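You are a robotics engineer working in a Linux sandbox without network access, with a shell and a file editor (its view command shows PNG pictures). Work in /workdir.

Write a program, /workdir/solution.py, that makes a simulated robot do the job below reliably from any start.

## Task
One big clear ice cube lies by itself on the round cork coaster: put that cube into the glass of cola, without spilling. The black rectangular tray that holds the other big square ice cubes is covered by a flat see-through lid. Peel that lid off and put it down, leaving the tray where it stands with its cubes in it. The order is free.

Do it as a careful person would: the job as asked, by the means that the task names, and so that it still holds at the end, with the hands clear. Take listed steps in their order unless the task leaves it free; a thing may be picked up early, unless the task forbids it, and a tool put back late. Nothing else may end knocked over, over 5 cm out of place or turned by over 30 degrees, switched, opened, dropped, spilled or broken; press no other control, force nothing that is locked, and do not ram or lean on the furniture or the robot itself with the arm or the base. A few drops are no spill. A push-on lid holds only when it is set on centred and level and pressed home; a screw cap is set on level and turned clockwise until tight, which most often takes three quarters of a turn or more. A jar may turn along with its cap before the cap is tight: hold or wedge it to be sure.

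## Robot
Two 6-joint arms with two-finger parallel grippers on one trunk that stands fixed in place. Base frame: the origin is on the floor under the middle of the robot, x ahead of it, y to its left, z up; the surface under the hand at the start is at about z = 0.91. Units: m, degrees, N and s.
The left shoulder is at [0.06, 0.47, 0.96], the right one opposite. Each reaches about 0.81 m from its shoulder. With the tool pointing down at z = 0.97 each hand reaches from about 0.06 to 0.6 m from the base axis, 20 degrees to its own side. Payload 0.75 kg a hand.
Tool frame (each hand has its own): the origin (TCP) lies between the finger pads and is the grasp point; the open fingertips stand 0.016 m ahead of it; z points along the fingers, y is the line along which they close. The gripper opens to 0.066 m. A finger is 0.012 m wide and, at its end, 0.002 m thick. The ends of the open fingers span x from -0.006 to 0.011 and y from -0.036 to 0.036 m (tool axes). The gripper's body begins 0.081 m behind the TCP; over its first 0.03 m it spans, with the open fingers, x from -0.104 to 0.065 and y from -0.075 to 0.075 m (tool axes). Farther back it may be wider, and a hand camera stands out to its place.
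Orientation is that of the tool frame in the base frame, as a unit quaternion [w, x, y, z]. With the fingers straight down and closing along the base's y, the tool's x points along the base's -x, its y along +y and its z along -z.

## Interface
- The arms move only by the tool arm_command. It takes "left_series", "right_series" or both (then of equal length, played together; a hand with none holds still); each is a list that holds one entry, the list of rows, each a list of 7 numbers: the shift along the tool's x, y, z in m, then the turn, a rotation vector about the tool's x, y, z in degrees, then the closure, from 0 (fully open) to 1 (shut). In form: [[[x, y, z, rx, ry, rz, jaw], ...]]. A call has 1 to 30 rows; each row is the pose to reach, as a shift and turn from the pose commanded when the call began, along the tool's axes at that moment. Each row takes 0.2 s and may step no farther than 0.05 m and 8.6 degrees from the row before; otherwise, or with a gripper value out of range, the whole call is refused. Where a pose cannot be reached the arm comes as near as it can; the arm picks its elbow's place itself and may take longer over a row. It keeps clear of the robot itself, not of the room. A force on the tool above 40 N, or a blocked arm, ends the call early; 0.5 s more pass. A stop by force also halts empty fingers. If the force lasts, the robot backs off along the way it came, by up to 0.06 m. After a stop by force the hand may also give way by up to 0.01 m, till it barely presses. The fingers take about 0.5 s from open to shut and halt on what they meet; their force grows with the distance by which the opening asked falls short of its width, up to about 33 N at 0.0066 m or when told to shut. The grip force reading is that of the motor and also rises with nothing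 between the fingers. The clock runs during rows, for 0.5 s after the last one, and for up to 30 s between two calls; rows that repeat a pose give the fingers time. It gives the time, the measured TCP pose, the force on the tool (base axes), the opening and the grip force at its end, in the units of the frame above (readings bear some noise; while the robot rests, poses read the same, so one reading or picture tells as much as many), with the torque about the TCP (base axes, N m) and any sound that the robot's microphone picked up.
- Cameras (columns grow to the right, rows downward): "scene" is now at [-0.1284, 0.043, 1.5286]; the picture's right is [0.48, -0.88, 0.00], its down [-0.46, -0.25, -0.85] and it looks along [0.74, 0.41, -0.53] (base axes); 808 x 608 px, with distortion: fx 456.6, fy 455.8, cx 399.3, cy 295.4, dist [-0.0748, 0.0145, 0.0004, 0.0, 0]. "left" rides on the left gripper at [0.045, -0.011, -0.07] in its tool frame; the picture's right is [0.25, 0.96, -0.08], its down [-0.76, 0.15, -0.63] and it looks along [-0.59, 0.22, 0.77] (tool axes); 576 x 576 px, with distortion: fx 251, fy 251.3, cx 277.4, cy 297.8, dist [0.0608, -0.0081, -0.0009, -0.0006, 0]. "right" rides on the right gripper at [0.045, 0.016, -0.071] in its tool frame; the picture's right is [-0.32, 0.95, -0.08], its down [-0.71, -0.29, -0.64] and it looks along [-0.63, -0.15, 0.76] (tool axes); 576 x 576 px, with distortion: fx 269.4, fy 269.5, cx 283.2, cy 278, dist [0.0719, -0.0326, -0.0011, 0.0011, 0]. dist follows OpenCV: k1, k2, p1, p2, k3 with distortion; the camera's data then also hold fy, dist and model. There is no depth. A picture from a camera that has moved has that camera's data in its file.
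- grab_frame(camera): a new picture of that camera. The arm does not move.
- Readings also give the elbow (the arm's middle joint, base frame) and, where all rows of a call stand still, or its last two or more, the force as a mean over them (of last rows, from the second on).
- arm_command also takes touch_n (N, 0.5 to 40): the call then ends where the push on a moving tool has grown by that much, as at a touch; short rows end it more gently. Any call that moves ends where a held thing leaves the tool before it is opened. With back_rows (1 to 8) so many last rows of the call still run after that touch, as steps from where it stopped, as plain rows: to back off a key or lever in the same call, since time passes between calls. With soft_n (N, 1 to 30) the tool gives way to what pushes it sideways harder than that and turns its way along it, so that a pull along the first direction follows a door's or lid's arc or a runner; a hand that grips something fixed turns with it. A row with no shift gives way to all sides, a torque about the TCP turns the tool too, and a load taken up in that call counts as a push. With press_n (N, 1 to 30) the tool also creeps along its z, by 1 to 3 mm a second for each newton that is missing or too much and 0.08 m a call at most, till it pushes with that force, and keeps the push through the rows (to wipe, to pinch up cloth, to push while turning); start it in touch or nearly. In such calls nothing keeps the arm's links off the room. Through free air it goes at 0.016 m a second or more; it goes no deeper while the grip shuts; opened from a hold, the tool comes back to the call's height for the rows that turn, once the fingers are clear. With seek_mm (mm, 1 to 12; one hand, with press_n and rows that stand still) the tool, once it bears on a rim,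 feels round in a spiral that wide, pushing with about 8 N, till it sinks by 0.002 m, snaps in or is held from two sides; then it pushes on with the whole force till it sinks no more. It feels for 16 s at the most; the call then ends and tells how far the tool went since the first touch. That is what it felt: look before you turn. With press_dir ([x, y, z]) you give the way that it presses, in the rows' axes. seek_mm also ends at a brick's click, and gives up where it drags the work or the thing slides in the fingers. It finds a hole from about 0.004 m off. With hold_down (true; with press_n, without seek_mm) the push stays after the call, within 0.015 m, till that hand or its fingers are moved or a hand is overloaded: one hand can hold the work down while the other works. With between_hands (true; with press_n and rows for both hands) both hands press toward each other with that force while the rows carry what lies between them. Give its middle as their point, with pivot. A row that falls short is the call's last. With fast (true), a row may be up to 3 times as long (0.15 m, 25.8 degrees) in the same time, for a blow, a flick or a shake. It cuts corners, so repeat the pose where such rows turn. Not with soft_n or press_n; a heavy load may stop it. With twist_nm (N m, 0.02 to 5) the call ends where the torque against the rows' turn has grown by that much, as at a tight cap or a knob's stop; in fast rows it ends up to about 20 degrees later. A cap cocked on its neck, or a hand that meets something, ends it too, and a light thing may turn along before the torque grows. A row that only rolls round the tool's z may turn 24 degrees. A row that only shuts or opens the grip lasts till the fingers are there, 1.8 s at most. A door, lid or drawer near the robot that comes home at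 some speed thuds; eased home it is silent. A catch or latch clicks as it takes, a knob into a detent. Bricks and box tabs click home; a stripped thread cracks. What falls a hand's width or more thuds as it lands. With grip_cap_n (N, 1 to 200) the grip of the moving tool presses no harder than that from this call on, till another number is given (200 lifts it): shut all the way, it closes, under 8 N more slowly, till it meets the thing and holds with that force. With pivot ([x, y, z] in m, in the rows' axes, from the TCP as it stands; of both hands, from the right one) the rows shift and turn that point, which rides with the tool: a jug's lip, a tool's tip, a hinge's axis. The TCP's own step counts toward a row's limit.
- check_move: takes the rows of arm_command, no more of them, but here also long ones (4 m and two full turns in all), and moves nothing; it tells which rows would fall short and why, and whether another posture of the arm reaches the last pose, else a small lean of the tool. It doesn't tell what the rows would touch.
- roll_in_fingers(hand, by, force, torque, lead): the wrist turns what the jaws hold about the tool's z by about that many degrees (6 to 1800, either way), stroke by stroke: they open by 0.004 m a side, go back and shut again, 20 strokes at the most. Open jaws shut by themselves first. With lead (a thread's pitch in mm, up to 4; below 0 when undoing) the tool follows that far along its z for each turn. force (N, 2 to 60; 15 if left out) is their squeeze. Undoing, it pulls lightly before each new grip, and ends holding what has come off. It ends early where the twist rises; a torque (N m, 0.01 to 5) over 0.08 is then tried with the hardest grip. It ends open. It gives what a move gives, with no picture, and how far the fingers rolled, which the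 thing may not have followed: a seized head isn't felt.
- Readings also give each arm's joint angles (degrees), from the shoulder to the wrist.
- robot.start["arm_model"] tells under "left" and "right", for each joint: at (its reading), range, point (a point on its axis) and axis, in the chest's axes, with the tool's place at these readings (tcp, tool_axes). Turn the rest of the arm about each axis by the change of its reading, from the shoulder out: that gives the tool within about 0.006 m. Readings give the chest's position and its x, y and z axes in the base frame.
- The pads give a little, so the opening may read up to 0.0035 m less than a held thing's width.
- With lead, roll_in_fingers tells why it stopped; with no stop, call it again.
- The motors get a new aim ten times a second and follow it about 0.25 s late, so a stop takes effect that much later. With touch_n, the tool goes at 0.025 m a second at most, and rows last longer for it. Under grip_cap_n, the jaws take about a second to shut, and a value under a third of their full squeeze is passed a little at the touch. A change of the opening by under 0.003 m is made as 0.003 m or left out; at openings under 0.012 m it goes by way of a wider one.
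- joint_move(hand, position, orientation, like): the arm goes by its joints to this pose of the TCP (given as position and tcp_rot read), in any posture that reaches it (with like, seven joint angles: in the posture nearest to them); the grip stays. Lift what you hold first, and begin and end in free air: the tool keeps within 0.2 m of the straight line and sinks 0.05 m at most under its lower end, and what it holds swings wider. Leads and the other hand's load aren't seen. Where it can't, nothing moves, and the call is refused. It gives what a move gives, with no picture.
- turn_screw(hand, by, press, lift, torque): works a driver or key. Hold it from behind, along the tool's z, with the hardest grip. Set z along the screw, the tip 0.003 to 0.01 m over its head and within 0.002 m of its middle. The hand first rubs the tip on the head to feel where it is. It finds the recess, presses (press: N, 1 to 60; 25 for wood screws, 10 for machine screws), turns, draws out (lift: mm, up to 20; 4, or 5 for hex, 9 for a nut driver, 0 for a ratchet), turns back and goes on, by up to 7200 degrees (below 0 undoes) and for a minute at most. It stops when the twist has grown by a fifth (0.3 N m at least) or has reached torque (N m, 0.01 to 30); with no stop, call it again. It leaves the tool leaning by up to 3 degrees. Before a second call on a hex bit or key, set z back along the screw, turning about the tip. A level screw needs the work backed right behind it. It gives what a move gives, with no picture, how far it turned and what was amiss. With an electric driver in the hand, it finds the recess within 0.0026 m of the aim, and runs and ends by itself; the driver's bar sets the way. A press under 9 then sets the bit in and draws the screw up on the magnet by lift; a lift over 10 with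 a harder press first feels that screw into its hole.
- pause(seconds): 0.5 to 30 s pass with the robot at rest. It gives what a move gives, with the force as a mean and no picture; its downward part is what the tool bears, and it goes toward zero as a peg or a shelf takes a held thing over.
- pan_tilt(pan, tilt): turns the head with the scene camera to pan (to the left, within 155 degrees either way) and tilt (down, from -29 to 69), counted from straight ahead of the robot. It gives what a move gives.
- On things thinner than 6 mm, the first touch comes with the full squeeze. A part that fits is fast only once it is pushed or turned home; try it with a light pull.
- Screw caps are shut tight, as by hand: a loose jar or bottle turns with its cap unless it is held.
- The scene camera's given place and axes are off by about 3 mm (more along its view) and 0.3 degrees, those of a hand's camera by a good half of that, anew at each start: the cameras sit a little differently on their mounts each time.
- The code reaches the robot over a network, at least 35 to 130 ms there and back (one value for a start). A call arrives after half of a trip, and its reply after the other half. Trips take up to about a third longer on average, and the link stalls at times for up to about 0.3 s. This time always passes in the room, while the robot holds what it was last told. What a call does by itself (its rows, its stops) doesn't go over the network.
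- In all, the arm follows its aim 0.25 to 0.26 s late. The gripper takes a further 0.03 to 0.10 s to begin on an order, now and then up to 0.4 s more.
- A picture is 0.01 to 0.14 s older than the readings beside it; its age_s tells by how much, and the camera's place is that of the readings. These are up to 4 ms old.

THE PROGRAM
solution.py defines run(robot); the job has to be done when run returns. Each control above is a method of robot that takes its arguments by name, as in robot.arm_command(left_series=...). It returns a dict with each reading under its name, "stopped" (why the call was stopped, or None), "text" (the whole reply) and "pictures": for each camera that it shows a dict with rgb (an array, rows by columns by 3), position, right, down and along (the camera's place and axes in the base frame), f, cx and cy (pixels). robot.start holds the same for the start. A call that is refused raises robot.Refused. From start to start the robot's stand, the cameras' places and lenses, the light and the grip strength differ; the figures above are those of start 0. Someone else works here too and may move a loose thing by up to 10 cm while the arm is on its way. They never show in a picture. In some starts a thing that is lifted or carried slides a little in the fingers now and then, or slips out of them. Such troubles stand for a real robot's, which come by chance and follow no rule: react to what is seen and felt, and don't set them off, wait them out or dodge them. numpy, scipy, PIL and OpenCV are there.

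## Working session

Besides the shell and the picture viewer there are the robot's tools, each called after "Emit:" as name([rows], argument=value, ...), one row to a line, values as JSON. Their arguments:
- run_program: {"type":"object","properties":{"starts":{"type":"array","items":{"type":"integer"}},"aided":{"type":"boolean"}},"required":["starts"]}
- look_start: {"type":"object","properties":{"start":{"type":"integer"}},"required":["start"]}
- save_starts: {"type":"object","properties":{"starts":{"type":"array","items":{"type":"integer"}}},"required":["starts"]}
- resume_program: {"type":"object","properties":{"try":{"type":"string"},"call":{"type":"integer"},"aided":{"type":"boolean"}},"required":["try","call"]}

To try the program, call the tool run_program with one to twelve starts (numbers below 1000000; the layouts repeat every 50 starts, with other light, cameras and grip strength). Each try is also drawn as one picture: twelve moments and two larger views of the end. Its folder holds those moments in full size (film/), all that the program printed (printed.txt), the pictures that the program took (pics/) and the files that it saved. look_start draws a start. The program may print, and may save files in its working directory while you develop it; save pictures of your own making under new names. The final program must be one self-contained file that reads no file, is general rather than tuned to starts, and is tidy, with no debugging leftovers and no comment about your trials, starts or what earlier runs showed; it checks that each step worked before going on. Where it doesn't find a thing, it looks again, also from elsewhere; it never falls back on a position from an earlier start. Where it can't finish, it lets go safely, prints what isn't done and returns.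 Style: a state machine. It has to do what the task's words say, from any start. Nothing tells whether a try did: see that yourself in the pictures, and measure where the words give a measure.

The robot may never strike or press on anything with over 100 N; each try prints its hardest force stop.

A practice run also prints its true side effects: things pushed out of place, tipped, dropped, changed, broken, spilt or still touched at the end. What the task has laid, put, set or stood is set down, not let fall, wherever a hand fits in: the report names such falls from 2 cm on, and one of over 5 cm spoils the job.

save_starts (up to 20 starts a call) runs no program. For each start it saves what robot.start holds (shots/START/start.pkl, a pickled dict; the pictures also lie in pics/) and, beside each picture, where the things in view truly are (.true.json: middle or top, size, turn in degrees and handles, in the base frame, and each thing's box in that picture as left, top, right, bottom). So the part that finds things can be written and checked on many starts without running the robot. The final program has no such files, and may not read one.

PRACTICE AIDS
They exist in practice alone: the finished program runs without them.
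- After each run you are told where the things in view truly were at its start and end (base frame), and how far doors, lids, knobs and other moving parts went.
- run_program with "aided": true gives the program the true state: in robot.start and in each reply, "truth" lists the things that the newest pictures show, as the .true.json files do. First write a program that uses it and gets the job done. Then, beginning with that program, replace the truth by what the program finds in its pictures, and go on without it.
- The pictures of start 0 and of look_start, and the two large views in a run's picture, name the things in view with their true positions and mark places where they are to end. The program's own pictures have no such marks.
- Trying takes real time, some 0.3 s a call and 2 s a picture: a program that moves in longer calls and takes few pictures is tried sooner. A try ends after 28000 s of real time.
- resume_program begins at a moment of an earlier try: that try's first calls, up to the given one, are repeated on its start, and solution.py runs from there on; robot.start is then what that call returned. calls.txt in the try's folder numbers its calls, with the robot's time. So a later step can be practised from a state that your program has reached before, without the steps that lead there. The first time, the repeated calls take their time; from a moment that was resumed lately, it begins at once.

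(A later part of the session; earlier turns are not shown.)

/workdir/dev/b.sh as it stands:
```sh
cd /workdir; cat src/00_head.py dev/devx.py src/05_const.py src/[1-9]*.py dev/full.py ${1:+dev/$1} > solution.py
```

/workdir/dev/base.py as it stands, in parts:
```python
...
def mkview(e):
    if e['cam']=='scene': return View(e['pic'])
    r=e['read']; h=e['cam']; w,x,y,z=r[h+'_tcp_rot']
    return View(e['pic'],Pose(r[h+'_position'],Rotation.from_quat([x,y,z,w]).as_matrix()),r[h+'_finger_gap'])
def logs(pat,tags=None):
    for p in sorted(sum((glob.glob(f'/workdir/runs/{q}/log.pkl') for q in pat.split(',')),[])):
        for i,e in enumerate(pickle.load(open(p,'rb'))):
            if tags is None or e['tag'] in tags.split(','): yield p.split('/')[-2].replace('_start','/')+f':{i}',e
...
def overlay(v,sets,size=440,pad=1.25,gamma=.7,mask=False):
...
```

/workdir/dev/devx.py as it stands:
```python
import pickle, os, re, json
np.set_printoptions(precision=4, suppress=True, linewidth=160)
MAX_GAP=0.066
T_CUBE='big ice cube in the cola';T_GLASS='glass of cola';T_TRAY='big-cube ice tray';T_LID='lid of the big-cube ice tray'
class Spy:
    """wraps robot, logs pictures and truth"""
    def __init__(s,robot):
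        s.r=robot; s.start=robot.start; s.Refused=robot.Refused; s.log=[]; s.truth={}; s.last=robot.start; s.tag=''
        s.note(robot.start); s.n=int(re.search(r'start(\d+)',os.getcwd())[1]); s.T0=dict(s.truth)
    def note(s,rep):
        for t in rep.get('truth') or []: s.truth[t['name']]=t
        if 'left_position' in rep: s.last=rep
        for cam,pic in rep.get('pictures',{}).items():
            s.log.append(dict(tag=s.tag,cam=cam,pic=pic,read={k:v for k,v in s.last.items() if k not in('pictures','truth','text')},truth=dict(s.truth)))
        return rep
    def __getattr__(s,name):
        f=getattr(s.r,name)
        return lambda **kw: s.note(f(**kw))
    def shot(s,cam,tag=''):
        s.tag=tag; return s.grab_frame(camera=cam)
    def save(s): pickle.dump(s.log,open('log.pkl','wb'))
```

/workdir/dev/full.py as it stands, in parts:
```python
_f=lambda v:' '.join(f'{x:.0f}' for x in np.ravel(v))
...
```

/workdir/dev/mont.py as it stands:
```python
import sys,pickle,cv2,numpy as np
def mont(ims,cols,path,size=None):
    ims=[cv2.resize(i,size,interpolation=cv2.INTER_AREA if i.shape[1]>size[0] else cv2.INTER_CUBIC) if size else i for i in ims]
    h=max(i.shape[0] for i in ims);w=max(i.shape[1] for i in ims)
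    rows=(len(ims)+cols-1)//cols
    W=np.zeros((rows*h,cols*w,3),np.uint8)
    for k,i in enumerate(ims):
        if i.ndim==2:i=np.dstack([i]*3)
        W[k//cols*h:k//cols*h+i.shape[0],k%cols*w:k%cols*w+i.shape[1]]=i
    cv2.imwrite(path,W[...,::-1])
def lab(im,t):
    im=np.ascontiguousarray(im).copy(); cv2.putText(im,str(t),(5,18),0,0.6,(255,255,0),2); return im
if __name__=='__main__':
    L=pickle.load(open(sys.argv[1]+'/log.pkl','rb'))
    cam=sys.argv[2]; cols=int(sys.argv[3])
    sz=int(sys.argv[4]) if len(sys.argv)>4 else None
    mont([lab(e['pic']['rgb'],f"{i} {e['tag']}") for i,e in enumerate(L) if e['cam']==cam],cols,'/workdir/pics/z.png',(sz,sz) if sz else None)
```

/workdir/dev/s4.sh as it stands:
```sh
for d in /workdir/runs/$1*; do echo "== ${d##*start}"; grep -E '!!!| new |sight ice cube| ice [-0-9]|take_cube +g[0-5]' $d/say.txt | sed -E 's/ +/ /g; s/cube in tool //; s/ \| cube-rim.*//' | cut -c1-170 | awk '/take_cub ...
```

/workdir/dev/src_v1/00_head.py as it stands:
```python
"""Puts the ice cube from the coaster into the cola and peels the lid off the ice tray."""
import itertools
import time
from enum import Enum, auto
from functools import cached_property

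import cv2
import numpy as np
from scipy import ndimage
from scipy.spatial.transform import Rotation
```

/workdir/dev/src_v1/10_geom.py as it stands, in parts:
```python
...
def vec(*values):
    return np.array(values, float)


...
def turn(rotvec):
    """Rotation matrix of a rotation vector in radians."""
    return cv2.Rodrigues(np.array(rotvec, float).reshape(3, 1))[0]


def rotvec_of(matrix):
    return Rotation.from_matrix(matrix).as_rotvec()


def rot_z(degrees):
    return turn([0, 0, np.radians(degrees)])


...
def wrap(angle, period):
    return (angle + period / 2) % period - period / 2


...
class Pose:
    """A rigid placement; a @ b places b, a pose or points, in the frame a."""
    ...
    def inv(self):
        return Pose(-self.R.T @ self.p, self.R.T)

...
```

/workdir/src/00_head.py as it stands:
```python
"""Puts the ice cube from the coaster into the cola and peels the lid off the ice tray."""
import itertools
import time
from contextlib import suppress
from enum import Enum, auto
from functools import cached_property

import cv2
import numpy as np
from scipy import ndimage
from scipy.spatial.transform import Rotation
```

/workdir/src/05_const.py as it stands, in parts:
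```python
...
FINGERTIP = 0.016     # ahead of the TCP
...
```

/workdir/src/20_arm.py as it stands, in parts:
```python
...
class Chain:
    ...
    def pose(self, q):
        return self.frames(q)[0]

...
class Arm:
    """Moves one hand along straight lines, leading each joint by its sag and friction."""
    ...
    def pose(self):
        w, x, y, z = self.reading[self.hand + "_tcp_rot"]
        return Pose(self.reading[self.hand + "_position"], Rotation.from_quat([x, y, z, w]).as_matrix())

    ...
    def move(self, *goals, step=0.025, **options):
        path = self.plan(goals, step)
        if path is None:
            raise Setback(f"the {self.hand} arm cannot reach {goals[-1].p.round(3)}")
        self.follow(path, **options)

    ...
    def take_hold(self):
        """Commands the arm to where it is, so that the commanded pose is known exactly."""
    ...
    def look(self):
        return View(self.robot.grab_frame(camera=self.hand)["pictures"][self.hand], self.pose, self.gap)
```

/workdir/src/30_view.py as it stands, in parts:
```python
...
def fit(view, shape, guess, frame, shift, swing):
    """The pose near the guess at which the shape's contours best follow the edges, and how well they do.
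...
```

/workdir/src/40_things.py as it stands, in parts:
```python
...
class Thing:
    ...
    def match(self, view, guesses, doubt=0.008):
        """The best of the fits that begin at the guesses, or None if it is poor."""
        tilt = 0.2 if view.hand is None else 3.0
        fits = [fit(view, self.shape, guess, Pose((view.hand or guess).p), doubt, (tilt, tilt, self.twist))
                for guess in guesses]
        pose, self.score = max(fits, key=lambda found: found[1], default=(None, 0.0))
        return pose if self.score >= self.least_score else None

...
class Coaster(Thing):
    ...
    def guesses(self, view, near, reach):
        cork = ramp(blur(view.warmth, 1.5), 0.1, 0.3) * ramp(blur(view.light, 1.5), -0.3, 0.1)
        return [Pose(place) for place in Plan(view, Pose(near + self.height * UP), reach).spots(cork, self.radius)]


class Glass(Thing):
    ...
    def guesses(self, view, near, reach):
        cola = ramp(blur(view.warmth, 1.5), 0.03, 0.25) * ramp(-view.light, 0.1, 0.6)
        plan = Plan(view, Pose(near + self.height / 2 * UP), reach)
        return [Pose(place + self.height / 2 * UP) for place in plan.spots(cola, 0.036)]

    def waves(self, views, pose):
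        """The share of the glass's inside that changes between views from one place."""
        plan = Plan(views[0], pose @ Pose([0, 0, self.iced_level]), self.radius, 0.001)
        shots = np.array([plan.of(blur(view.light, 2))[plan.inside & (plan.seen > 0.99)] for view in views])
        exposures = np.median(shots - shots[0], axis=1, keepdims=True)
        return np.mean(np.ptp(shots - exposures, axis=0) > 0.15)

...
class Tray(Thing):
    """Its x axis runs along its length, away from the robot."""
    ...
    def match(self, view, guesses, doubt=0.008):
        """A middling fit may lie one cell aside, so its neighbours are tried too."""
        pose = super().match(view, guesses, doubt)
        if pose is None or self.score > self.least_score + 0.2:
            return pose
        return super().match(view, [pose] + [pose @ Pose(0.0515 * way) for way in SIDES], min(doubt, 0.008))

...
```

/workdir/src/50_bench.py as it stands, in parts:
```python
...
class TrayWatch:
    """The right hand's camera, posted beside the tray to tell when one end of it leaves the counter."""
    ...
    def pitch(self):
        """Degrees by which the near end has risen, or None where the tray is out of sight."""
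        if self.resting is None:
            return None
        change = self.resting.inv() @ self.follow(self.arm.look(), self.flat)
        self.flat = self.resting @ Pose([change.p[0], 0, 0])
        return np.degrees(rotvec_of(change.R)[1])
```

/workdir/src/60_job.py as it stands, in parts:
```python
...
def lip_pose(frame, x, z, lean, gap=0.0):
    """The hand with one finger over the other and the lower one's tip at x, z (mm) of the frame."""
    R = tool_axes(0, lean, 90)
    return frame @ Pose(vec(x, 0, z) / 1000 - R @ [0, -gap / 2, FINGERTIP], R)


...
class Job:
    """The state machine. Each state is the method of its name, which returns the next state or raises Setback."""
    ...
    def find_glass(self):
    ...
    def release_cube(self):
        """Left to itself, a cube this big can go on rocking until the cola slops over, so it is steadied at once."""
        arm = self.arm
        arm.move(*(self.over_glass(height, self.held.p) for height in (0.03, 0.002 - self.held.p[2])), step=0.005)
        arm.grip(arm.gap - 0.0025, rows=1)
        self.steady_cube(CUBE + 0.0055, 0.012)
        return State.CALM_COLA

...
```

View /workdir/pics/z.png

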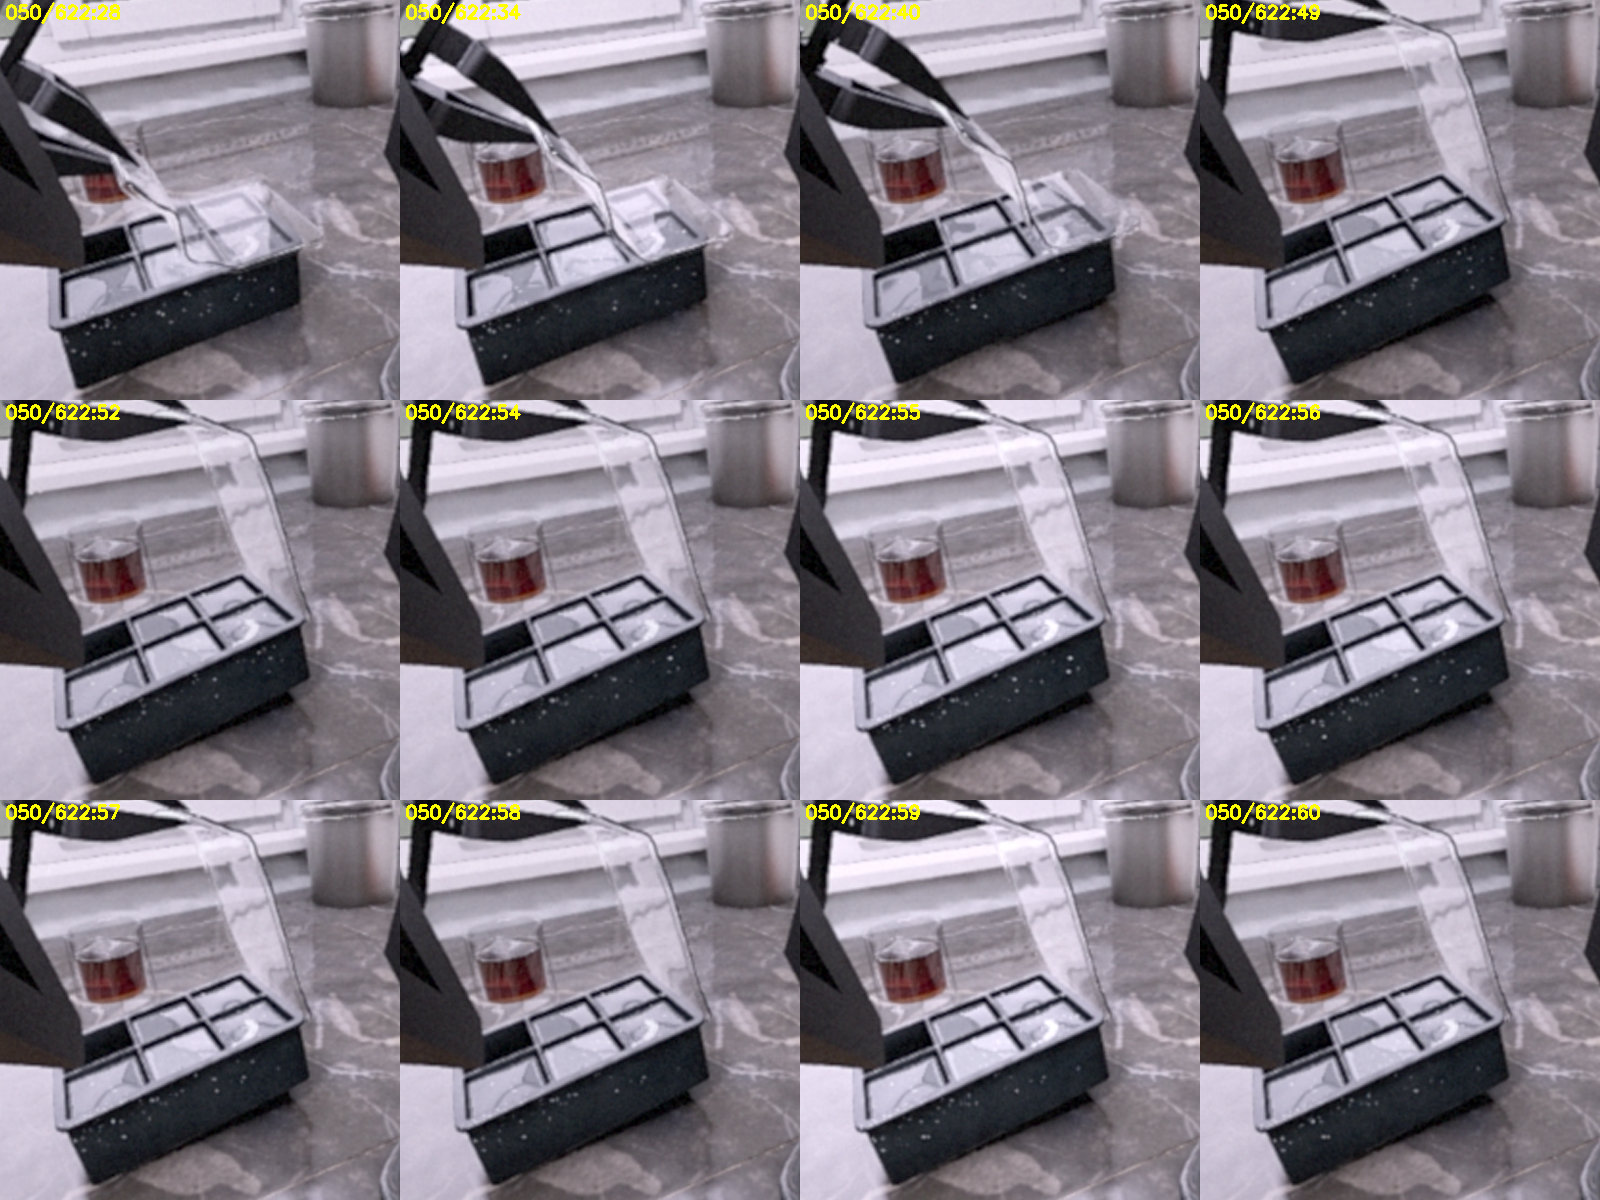

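```bash
cd /workdir && cat > dev/u10.py <<'EOF'
exec(open('dev/base.py').read())
ims=[]
for run,idx in zip(sys.argv[1::2],sys.argv[2::2]):
    L=[(n,e) for n,e in logs(run,'catch_lid,peel_lid') if e['cam']=='right']
    sc=[e for n,e in logs(run,'choose')][0]; t=Tray(); v=mkview(sc); P=t.match(v,t.guesses(v,vec(.46,.3,.91),.6),.02)
    v=mkview(L[0][1]); P=t.match(v,[P],.012)
    for i in eval(idx):
        n,e=L[i]; v=mkview(e); Q=fit(v,t.walls,P,P,(.015,.003,.004),(.2,4,.5))[0]
        ims.append(lab(np.ascontiguousarray(overlay(v,[(P@np.array([[-.07,0,-.05],[.15,0,-.05],[0,0,.17]]),None)],size=300,pad=1.1)[::-1,::-1]),n+f' x{(P.inv()@Q.p)[0]*1000:.0f}'))
mont(ims,5,Z)
EOF
python3 dev/u10.py 050_start622 'range(20,25)' 050_start620 'range(-6,-1)' 050_start610 'range(-6,-1)' 045_start506 'range(-6,-1)'
```

```text
(no output)
```

View /workdir/pics/z.png

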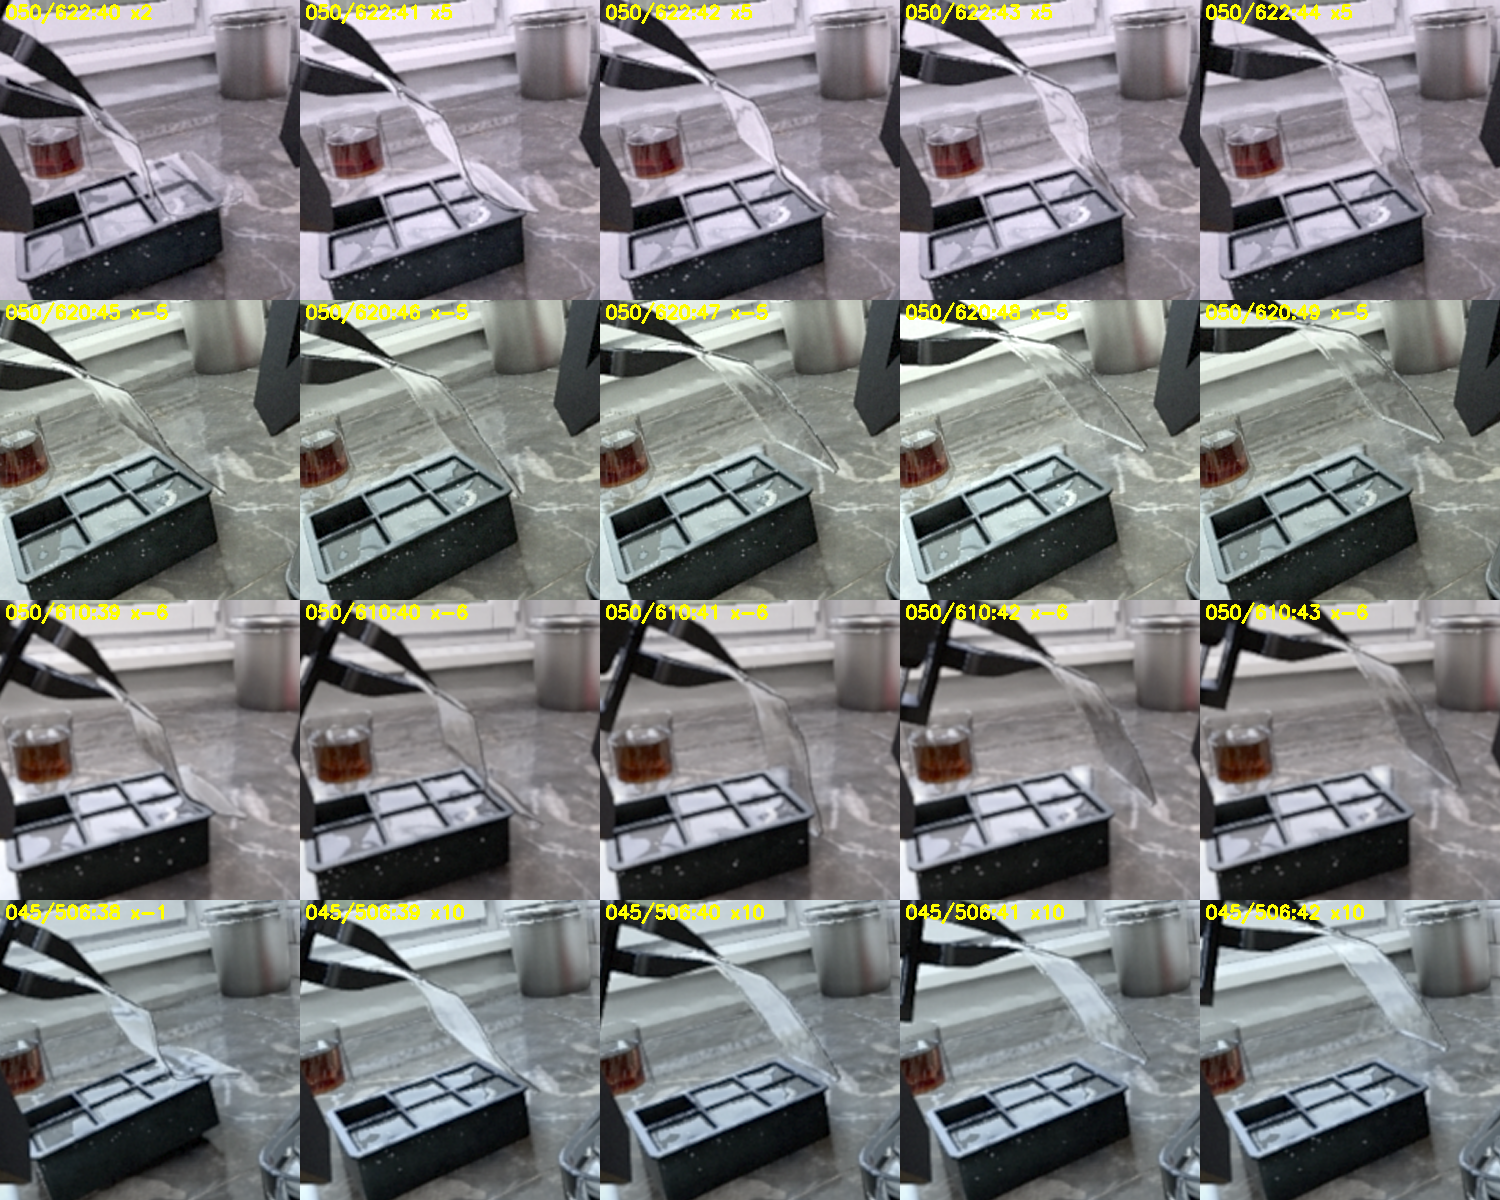

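```bash
cd /workdir && awk '$2>160 && $2<184' runs/050_start622/calls.txt | tr '\n' ';'; cat > /tmp/g.py <<'EOF'
exec(open('dev/base.py').read())
run=sys.argv[1]; t=Tray()
sc=[e for n,e in logs(run,'choose')][0]; v=mkview(sc); P=t.match(v,t.guesses(v,vec(.46,.3,.91),.6),.02); Q=P
for n,e in logs(run,'find_tray,catch_lid'):
    if e['cam']=='left': Q=t.match(mkview(e),[Q],.01)
v=mkview([e for n,e in logs(run,'catch_lid') if e['cam']=='right'][0]); W=t.match(v,[P],.012); W=fit(v,t.walls,W,W,(.01,.003,.004),(.2,4,.5))[0]
f=lambda P: f'Pose({P.p.round(5).tolist()},turn({rotvec_of(P.R).round(5).tolist()}))'
print(f'TRAY,TOP,REST={f(P)},{f(Q)},{f(W)}')
EOF
cp /tmp/g.py dev/u11.py; python3 dev/u11.py 050_start622 > dev/st622.py
cat > dev/x6h.py <<'EOF'
def setup(robot):
    r=Spy(robot); job=Job(r); a=job.arm; a.opening=0; b=job.bench; b.tray.pose=TRAY; job.top=TOP
    w=job.watch=TrayWatch.__new__(TrayWatch); w.arm,w.tray,w.resting,w.flat=b.watcher,b.tray,REST,REST
    a.take_hold(); r.tag='peel_lid'
    def go(x,z,lean,twist=0,roll=0):
        c=Pose([.085,.055*np.sign(twist),0]); F=TOP@c@Pose(R=rot_z(twist))@c.inv()
        a.move(lip_pose(F,x,z,lean)@Pose(R=rot_z(roll)),step=.002); p=w.pitch(); T=r.truth
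        loc=lambda n: f"{_f(TRAY.inv()@T[n]['centre']*1000)} y{wrap(T[n]['yaw'],180):.0f} t{T[n]['tilt']} [{_f((np.array(T[n]['foot_top_z'])-TRAY.p[2])*1000)}]" if n in T else ''
        print((x,z,lean,twist,roll),f'el{np.degrees(a.q[2]):.0f} p{p:.1f}',loc(T_TRAY),'|',loc(T_LID))
    return r,job,go
EOF
cat dev/st622.py dev/x6h.py > dev/x6.py; cat >> dev/x6.py <<'EOF'
def run(robot):
    r,job,go=setup(robot)
    for w in [(35,165,72),(42,140,72),(42,140,72,-7),(42,140,72,-14),(42,140,72,-21),(42,152,72,-21),(40,168,72,-21)]: go(*w)
    r.save()
EOF
sh dev/b.sh x6.py
```

```text
88 160.9 s pause;89 161.0 s grab_frame;90 162.9 s arm_command;91 163.0 s grab_frame;92 165.2 s arm_command;93 165.3 s grab_frame;94 167.6 s arm_command;95 167.7 s grab_frame;96 170.1 s arm_command;97 170.2 s grab_frame;98 172.5 s arm_command;99 172.6 s grab_frame;100 175.6 s arm_command;101 175.7 s grab_frame;102 182.4 s pause;103 182.5 s grab_frame;
```

Emit:
resume_program(try="050_start622", call=101, aided=true)

```text
start 622: the program ran to its end; ended at 196 s after 15 calls; force stops 0; side effects: cube tray lid is still touched; picture: runs/051_start622/film.png
truly, at the start (base frame, m): big ice cube in the cola middle [0.434, -0.146, 0.935], turned -105.0 degrees; glass of cola middle [0.527, 0.277, 0.955], turned -105.0 degrees; big-cube ice tray middle [0.549, 0.058, 0.934], turned -1.0 degrees; lid of the big-cube ice tray middle [0.549, 0.058, 0.959], turned -1.0 degrees; lid of the spare ice tray middle [0.634, -0.462, 0.959], turned -87.0 degrees; spare ice tray middle [0.634, -0.462, 0.934], turned -87.0 degrees; coaster middle [0.434, -0.146, 0.912], turned -105.0 degrees
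truly, at the end (base frame, m): big ice cube in the cola middle [0.524, 0.281, 0.959], turned -129.0 degrees; glass of cola middle [0.527, 0.276, 0.955], turned -105.0 degrees; big-cube ice tray middle [0.552, 0.058, 0.934], turned 0.0 degrees; lid of the big-cube ice tray middle [0.643, 0.058, 1.078], turned -21.0 degrees; ice ball middle [0.62, -0.135, 0.936], turned -91.0 degrees; big ice cube middle [0.602, 0.083, 0.934], turned 0.0 degrees; big ice cube middle [0.602, 0.032, 0.934], turned 0.0 degrees; big ice cube middle [0.551, 0.083, 0.934], turned 0.0 degrees; ice ball middle [0.644, -0.182, 0.936], turned -91.0 degrees; big ice cube middle [0.55, 0.032, 0.934], turned 0.0 degrees; coaster middle [0.434, -0.146, 0.912], turned -105.0 degrees; domed top of the ice ball mould middle [0.668, -0.17, 0.949], turned -63.0 degrees; big ice cube middle [0.499, 0.032, 0.934], turned 0.0 degrees; ice ball mould middle [0.668, -0.17, 0.922], turned -63.0 degrees; sliver of ice middle [0.714, -0.152, 0.947], turned -67.0 degrees; top drawer unit drawer middle [0.514, -0.151, 0.778], slid to 0.0 (shut 0.0, open 0.475)
truly, parts that move: window handle turns from 0 (shut) to 90 (open) degrees: 0 at the start, 0 to 0 on the way, 0 at the end; top drawer unit drawer slides from 0 (shut) to 475 (open) mm: 0 at the start, 0 to 0 on the way, 0 at the end; second drawer unit drawer slides from 0 (shut) to 475 (open) mm: 0 at the start, 0 to 0 on the way, 0 at the end; left unit drawer slides from 0 (shut) to 475 (open) mm: 0 at the start, 0 to 0 on the way, 0 at the end
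(35, 165, 72, 0, 0) el52 p-8.8 -6 -2 -8 y-1 t9 [-47 30] | 43 -2 106 y0 t79 [25 187]
(42, 140, 72, 0, 0) el55 p-0.3 -1 -1 -21 y0 t0 [-46 5] | 51 -1 80 y0 t78 [-1 161]
(42, 140, 72, -7, 0) el62 p-0.3 -1 -1 -21 y0 t0 [-46 5] | 74 -2 94 y-8 t61 [20 167]
(42, 140, 72, -14, 0) el67 p-0.2 -1 -1 -21 y0 t0 [-46 5] | 82 -2 94 y-15 t60 [20 167]
(42, 140, 72, -21, 0) el69 p-0.3 -1 -1 -21 y0 t0 [-46 5] | 92 -3 95 y-21 t60 [23 168]
(42, 152, 72, -21, 0) el67 p-0.3 -1 -1 -21 y0 t0 [-46 5] | 92 -2 108 y-21 t60 [35 181]
(40, 168, 72, -21, 0) el66 p-0.2 -1 -1 -21 y0 t0 [-46 5] | 90 -0 123 y-21 t60 [49 196]
```

```bash
cd /workdir && cat > dev/u12.py <<'EOF'
exec(open('dev/base.py').read())
ims=[]
for run in sys.argv[1].split(','):
    L=[(n,e) for n,e in logs(run,'take_cube,find_glass,calm_cola,check_glass')]
    for n,e in (L[:4]+L[-1:]):
        v=mkview(e); ims.append(lab(np.ascontiguousarray(np.uint8(255*(v.rgb/255)**.7)[40:360,110:430]),n))
mont(ims,5,Z)
EOF
python3 dev/u12.py 050_start616,050_start617,050_start620,050_start618; for s in 616 617 620; do grep -E "take_cube|find_glass|release|calm" runs/050_start$s/say.txt | sed -E 's/ +/ /g; s/_cube|_glass|_cola//' | tr '\n' ';'; echo; done
```

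```text
 18 take g65.9 el78 F-5; 18 take sight coaster 0.91 at 507 410 919 #6; 18 take votes 0 0 20 y55 0.36 lead 0.15; 21 take g65.9 el84 F6; 24 take g40.5 el84 F4; 26 take g40.5 el81 F-8; 30 find g40.5 el75 F-8; 33 find g40.5 el75 F-9; 33 find sight glass of cola 0.68 at 286 783 1007 #7; 35 find g40.5 el83 F6; 35 find sight glass of cola 0.65 at 286 785 1005 #8; 38 release g40.5 el93 F6; 39 release g40.5 el93 F6; 43 release g13.8 el96 F26; 45 release !!! Setback('the left arm was stopped: stopped in row 4 (left hand): the held thing left the tool; the commanded pose is now the measured one');
 23 take g65.9 el52 F-6; 23 take sight coaster 0.92 at 407 -119 928 #6; 23 take votes 0 0 20 y0 0.50 lead 0.31; 25 take g65.9 el42 F-5; 29 take g40.3 el42 F6; 30 take g40.3 el41 F-11; 35 find g40.3 el51 F9; 37 find g40.3 el51 F9; 37 find sight glass of cola 0.63 at 516 300 1000 #7; 38 find g40.3 el52 F-6; 38 find sight glass of cola 0.64 at 515 301 999 #8; 42 release g40.3 el64 F6; 43 release g40.3 el64 F6; 46 release !!! Setback('the left arm was stopped: stopped in row 9 (left hand): the held thing left the tool; the commanded pose is now the measured one');
 31 take g65.9 el58 F7; 34 take g65.9 el58 F4; 34 take sight coaster 0.93 at 446 -132 905 #7; 34 take votes 0 0 20 y80 0.38 lead 0.17; 38 take g65.9 el49 F0; 41 take g40.6 el49 F0; 43 take g40.6 el51 F-4; 48 find g40.6 el61 F5; 49 find g40.6 el61 F8; 49 find sight glass of cola 0.55 at 489 322 999 #8; 52 find g40.6 el67 F8; 52 find sight glass of cola 0.58 at 489 321 998 #9; 55 release g40.6 el78 F8; 56 release g40.6 el78 F8; 61 release g12.1 el79 F12; 67 release g12.1 el74 F-11; 67 calm waves 0.75; 72 calm g12.1 el79 F22; 78 calm g12.1 el74 F-10; 78 calm waves 0.01; 78 calm waves 0.01; 82 calm g12.1 el70 F-9;
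```

View /workdir/pics/z.png

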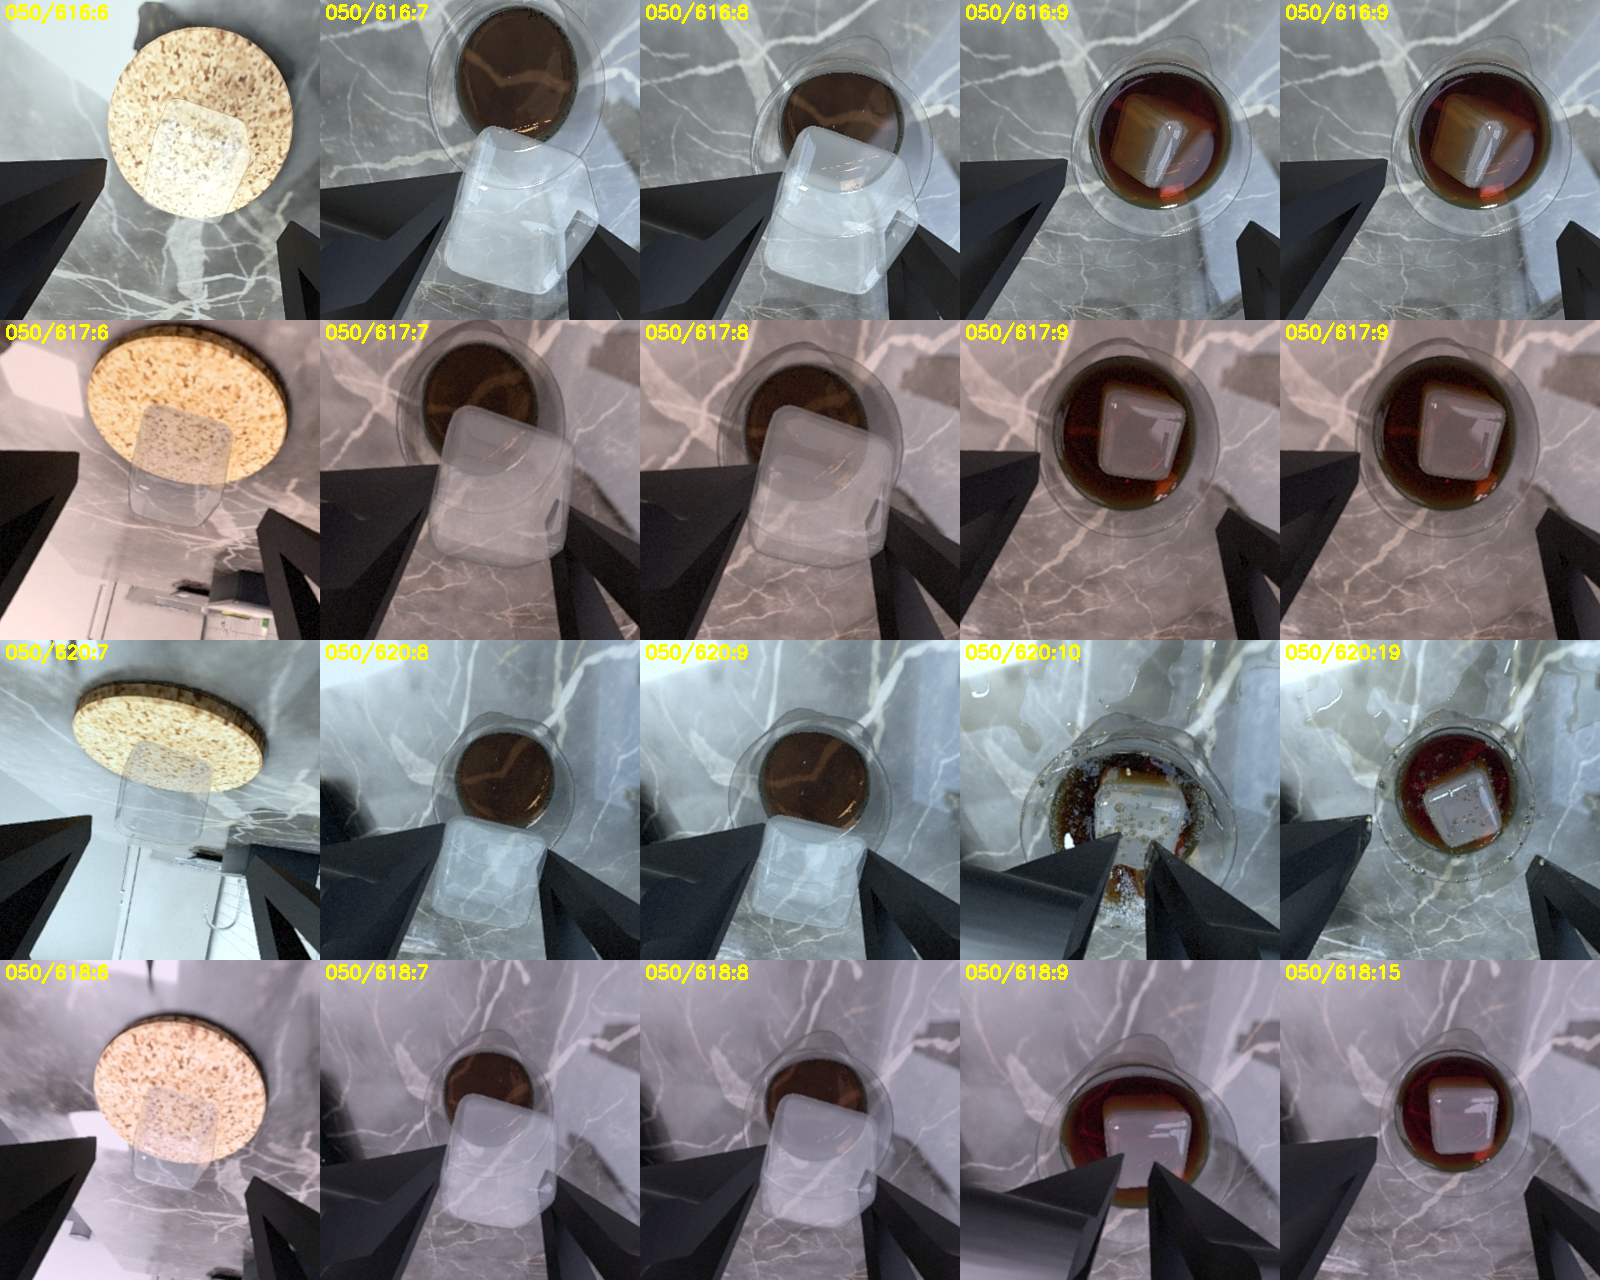

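```bash
cd /workdir && awk '$2>40 && $2<70' runs/050_start620/calls.txt | tr '\n' ';'; cat > dev/x7h.py <<'EOF'
def setup(robot,centre,ahead=.0127,tilt=60):
    r=Spy(robot); job=Job(r); a=job.arm; a.opening=0; b=job.bench; g=b.glass; g.pose=Pose(vec(*centre)+[0,0,.046]); b.counter=centre[2]-.046
    job.held=Pose([0,0,ahead],turn([0,np.radians(tilt),0])); a.take_hold()
    def show(t):
        v=[a.look() for _ in range(3)]; T=r.truth; c=T[T_CUBE]; G=vec(*T[T_GLASS]['centre'])+[0,0,.046]
        print(t,f"t{a.reading['time']:.1f} g{a.gap*1000:.1f} F{_f(a.reading['left_ft_force'])} tip {_f((a.pose@[0,0,FINGERTIP]-job.rim.p)*1000)} cube {_f((c['centre']-G)*1000)} t{c['tilt']} z{_f((vec(*c['foot_top_z'])-G[2])*1000)} waves {g.waves(v,job.rim):.2f}")
    return r,job,show
EOF
cat dev/x7h.py > dev/x7.py; cat >> dev/x7.py <<'EOF'
def run(robot):
    r,job,show=setup(robot,[0.487, 0.317, 0.956]); a=job.arm
    job.find_glass(); print(job.held.p); show('over')
    s=a.send
    def send(*x,**k): s(*x,**k); show('s')
    a.send=send
    job.release_cube(); r.save()
EOF
sh dev/b.sh x7.py
```

```text
16 41.1 s arm_command;17 42.8 s arm_command;18 47.5 s arm_command;19 49.4 s arm_command;20 49.5 s grab_frame;21 51.5 s arm_command;22 51.6 s grab_frame;23 55.4 s arm_command;24 56.2 s arm_command;25 60.7 s arm_command;26 67.4 s arm_command;27 67.5 s grab_frame;28 67.7 s grab_frame;29 67.8 s grab_frame;
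```

```bash
cd /workdir && cat dev/x7h.py > dev/x8.py; cat >> dev/x8.py <<'EOF'
def run(robot):
    Arm.take_hold=lambda s:0
    r,job,show=setup(robot,[0.489, 0.321, 0.952]); job.rim=job.bench.glass.pose
    for _ in range(3): show(''); time.sleep(.3)
    r.save()
EOF
sh dev/b.sh x8.py
```

```text
(no output)
```

Emit:
resume_program(try="050_start620", call=25, aided=true)

```text
start 620: the program ran to its end; ended at 63 s after 9 calls; force stops 0; side effects: drink ice is still touched; picture: runs/052_start620/film.png
truly, at the start (base frame, m): big ice cube in the cola middle [0.451, -0.127, 0.937], turned -98.0 degrees; glass of cola middle [0.487, 0.317, 0.956], turned -70.0 degrees; big-cube ice tray middle [0.552, 0.095, 0.936], turned 5.0 degrees; lid of the big-cube ice tray middle [0.552, 0.095, 0.961], turned 5.0 degrees; lid of the spare ice tray middle [0.684, -0.416, 0.961], turned -81.0 degrees; coaster middle [0.451, -0.127, 0.913], turned -98.0 degrees; spare ice tray middle [0.684, -0.416, 0.936], turned -81.0 degrees
truly, at the end (base frame, m): glass of cola middle [0.487, 0.318, 0.956], turned -71.0 degrees; big-cube ice tray middle [0.552, 0.095, 0.936], turned 5.0 degrees; left unit drawer middle [0.494, 0.413, 0.78], slid to 0.0 (shut 0.0, open 0.475); lid of the big-cube ice tray middle [0.552, 0.095, 0.961], turned 5.0 degrees
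truly, parts that move: left unit drawer slides from 0 (shut) to 475 (open) mm: 0 at the start, 0 to 0 on the way, 0 at the end; top drawer unit drawer slides from 0 (shut) to 475 (open) mm: 0 at the start, 0 to 0 on the way, 0 at the end; second drawer unit drawer slides from 0 (shut) to 475 (open) mm: 0 at the start, 0 to 0 on the way, 0 at the end
 t60.7 g12.1 F-7 1 12 tip 0 -0 -31 cube -2 -5 -55 t90 z-76 -34 waves 0.63
 t60.7 g12.1 F-7 1 12 tip 0 -0 -31 cube -2 -5 -55 t90 z-76 -34 waves 0.60
 t60.7 g12.1 F-7 1 12 tip 0 -0 -31 cube -2 -5 -55 t90 z-76 -34 waves 0.62
```

Emit:
resume_program(try="050_start620", call=24, aided=true)

```text
start 620: the program ran to its end; ended at 59 s after 9 calls; force stops 0; side effects: drink ice is still touched; cola glass is still touched; picture: runs/053_start620/film.png
truly, at the start (base frame, m): big ice cube in the cola middle [0.451, -0.127, 0.937], turned -98.0 degrees; glass of cola middle [0.487, 0.317, 0.956], turned -70.0 degrees; big-cube ice tray middle [0.552, 0.095, 0.936], turned 5.0 degrees; lid of the big-cube ice tray middle [0.552, 0.095, 0.961], turned 5.0 degrees; lid of the spare ice tray middle [0.684, -0.416, 0.961], turned -81.0 degrees; coaster middle [0.451, -0.127, 0.913], turned -98.0 degrees; spare ice tray middle [0.684, -0.416, 0.936], turned -81.0 degrees
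truly, at the end (base frame, m): big ice cube in the cola middle [0.49, 0.317, 0.983], turned -27.0 degrees; glass of cola middle [0.487, 0.318, 0.957], turned -70.0 degrees; big-cube ice tray middle [0.552, 0.095, 0.936], turned 5.0 degrees; left unit drawer middle [0.494, 0.413, 0.78], slid to 0.0 (shut 0.0, open 0.475); lid of the big-cube ice tray middle [0.552, 0.095, 0.961], turned 5.0 degrees
truly, parts that move: left unit drawer slides from 0 (shut) to 475 (open) mm: 0 at the start, 0 to 0 on the way, 0 at the end; top drawer unit drawer slides from 0 (shut) to 475 (open) mm: 0 at the start, 0 to 0 on the way, 0 at the end; second drawer unit drawer slides from 0 (shut) to 475 (open) mm: 0 at the start, 0 to 0 on the way, 0 at the end
 t56.2 g40.6 F4 -3 8 tip -8 2 -13 cube 3 -1 -20 t63 z-49 9 waves 0.00
 t56.2 g40.6 F4 -3 8 tip -8 2 -13 cube 3 -1 -20 t63 z-49 9 waves 0.00
 t56.2 g40.6 F4 -3 8 tip -8 2 -13 cube 3 -1 -20 t63 z-49 9 waves 0.00
```

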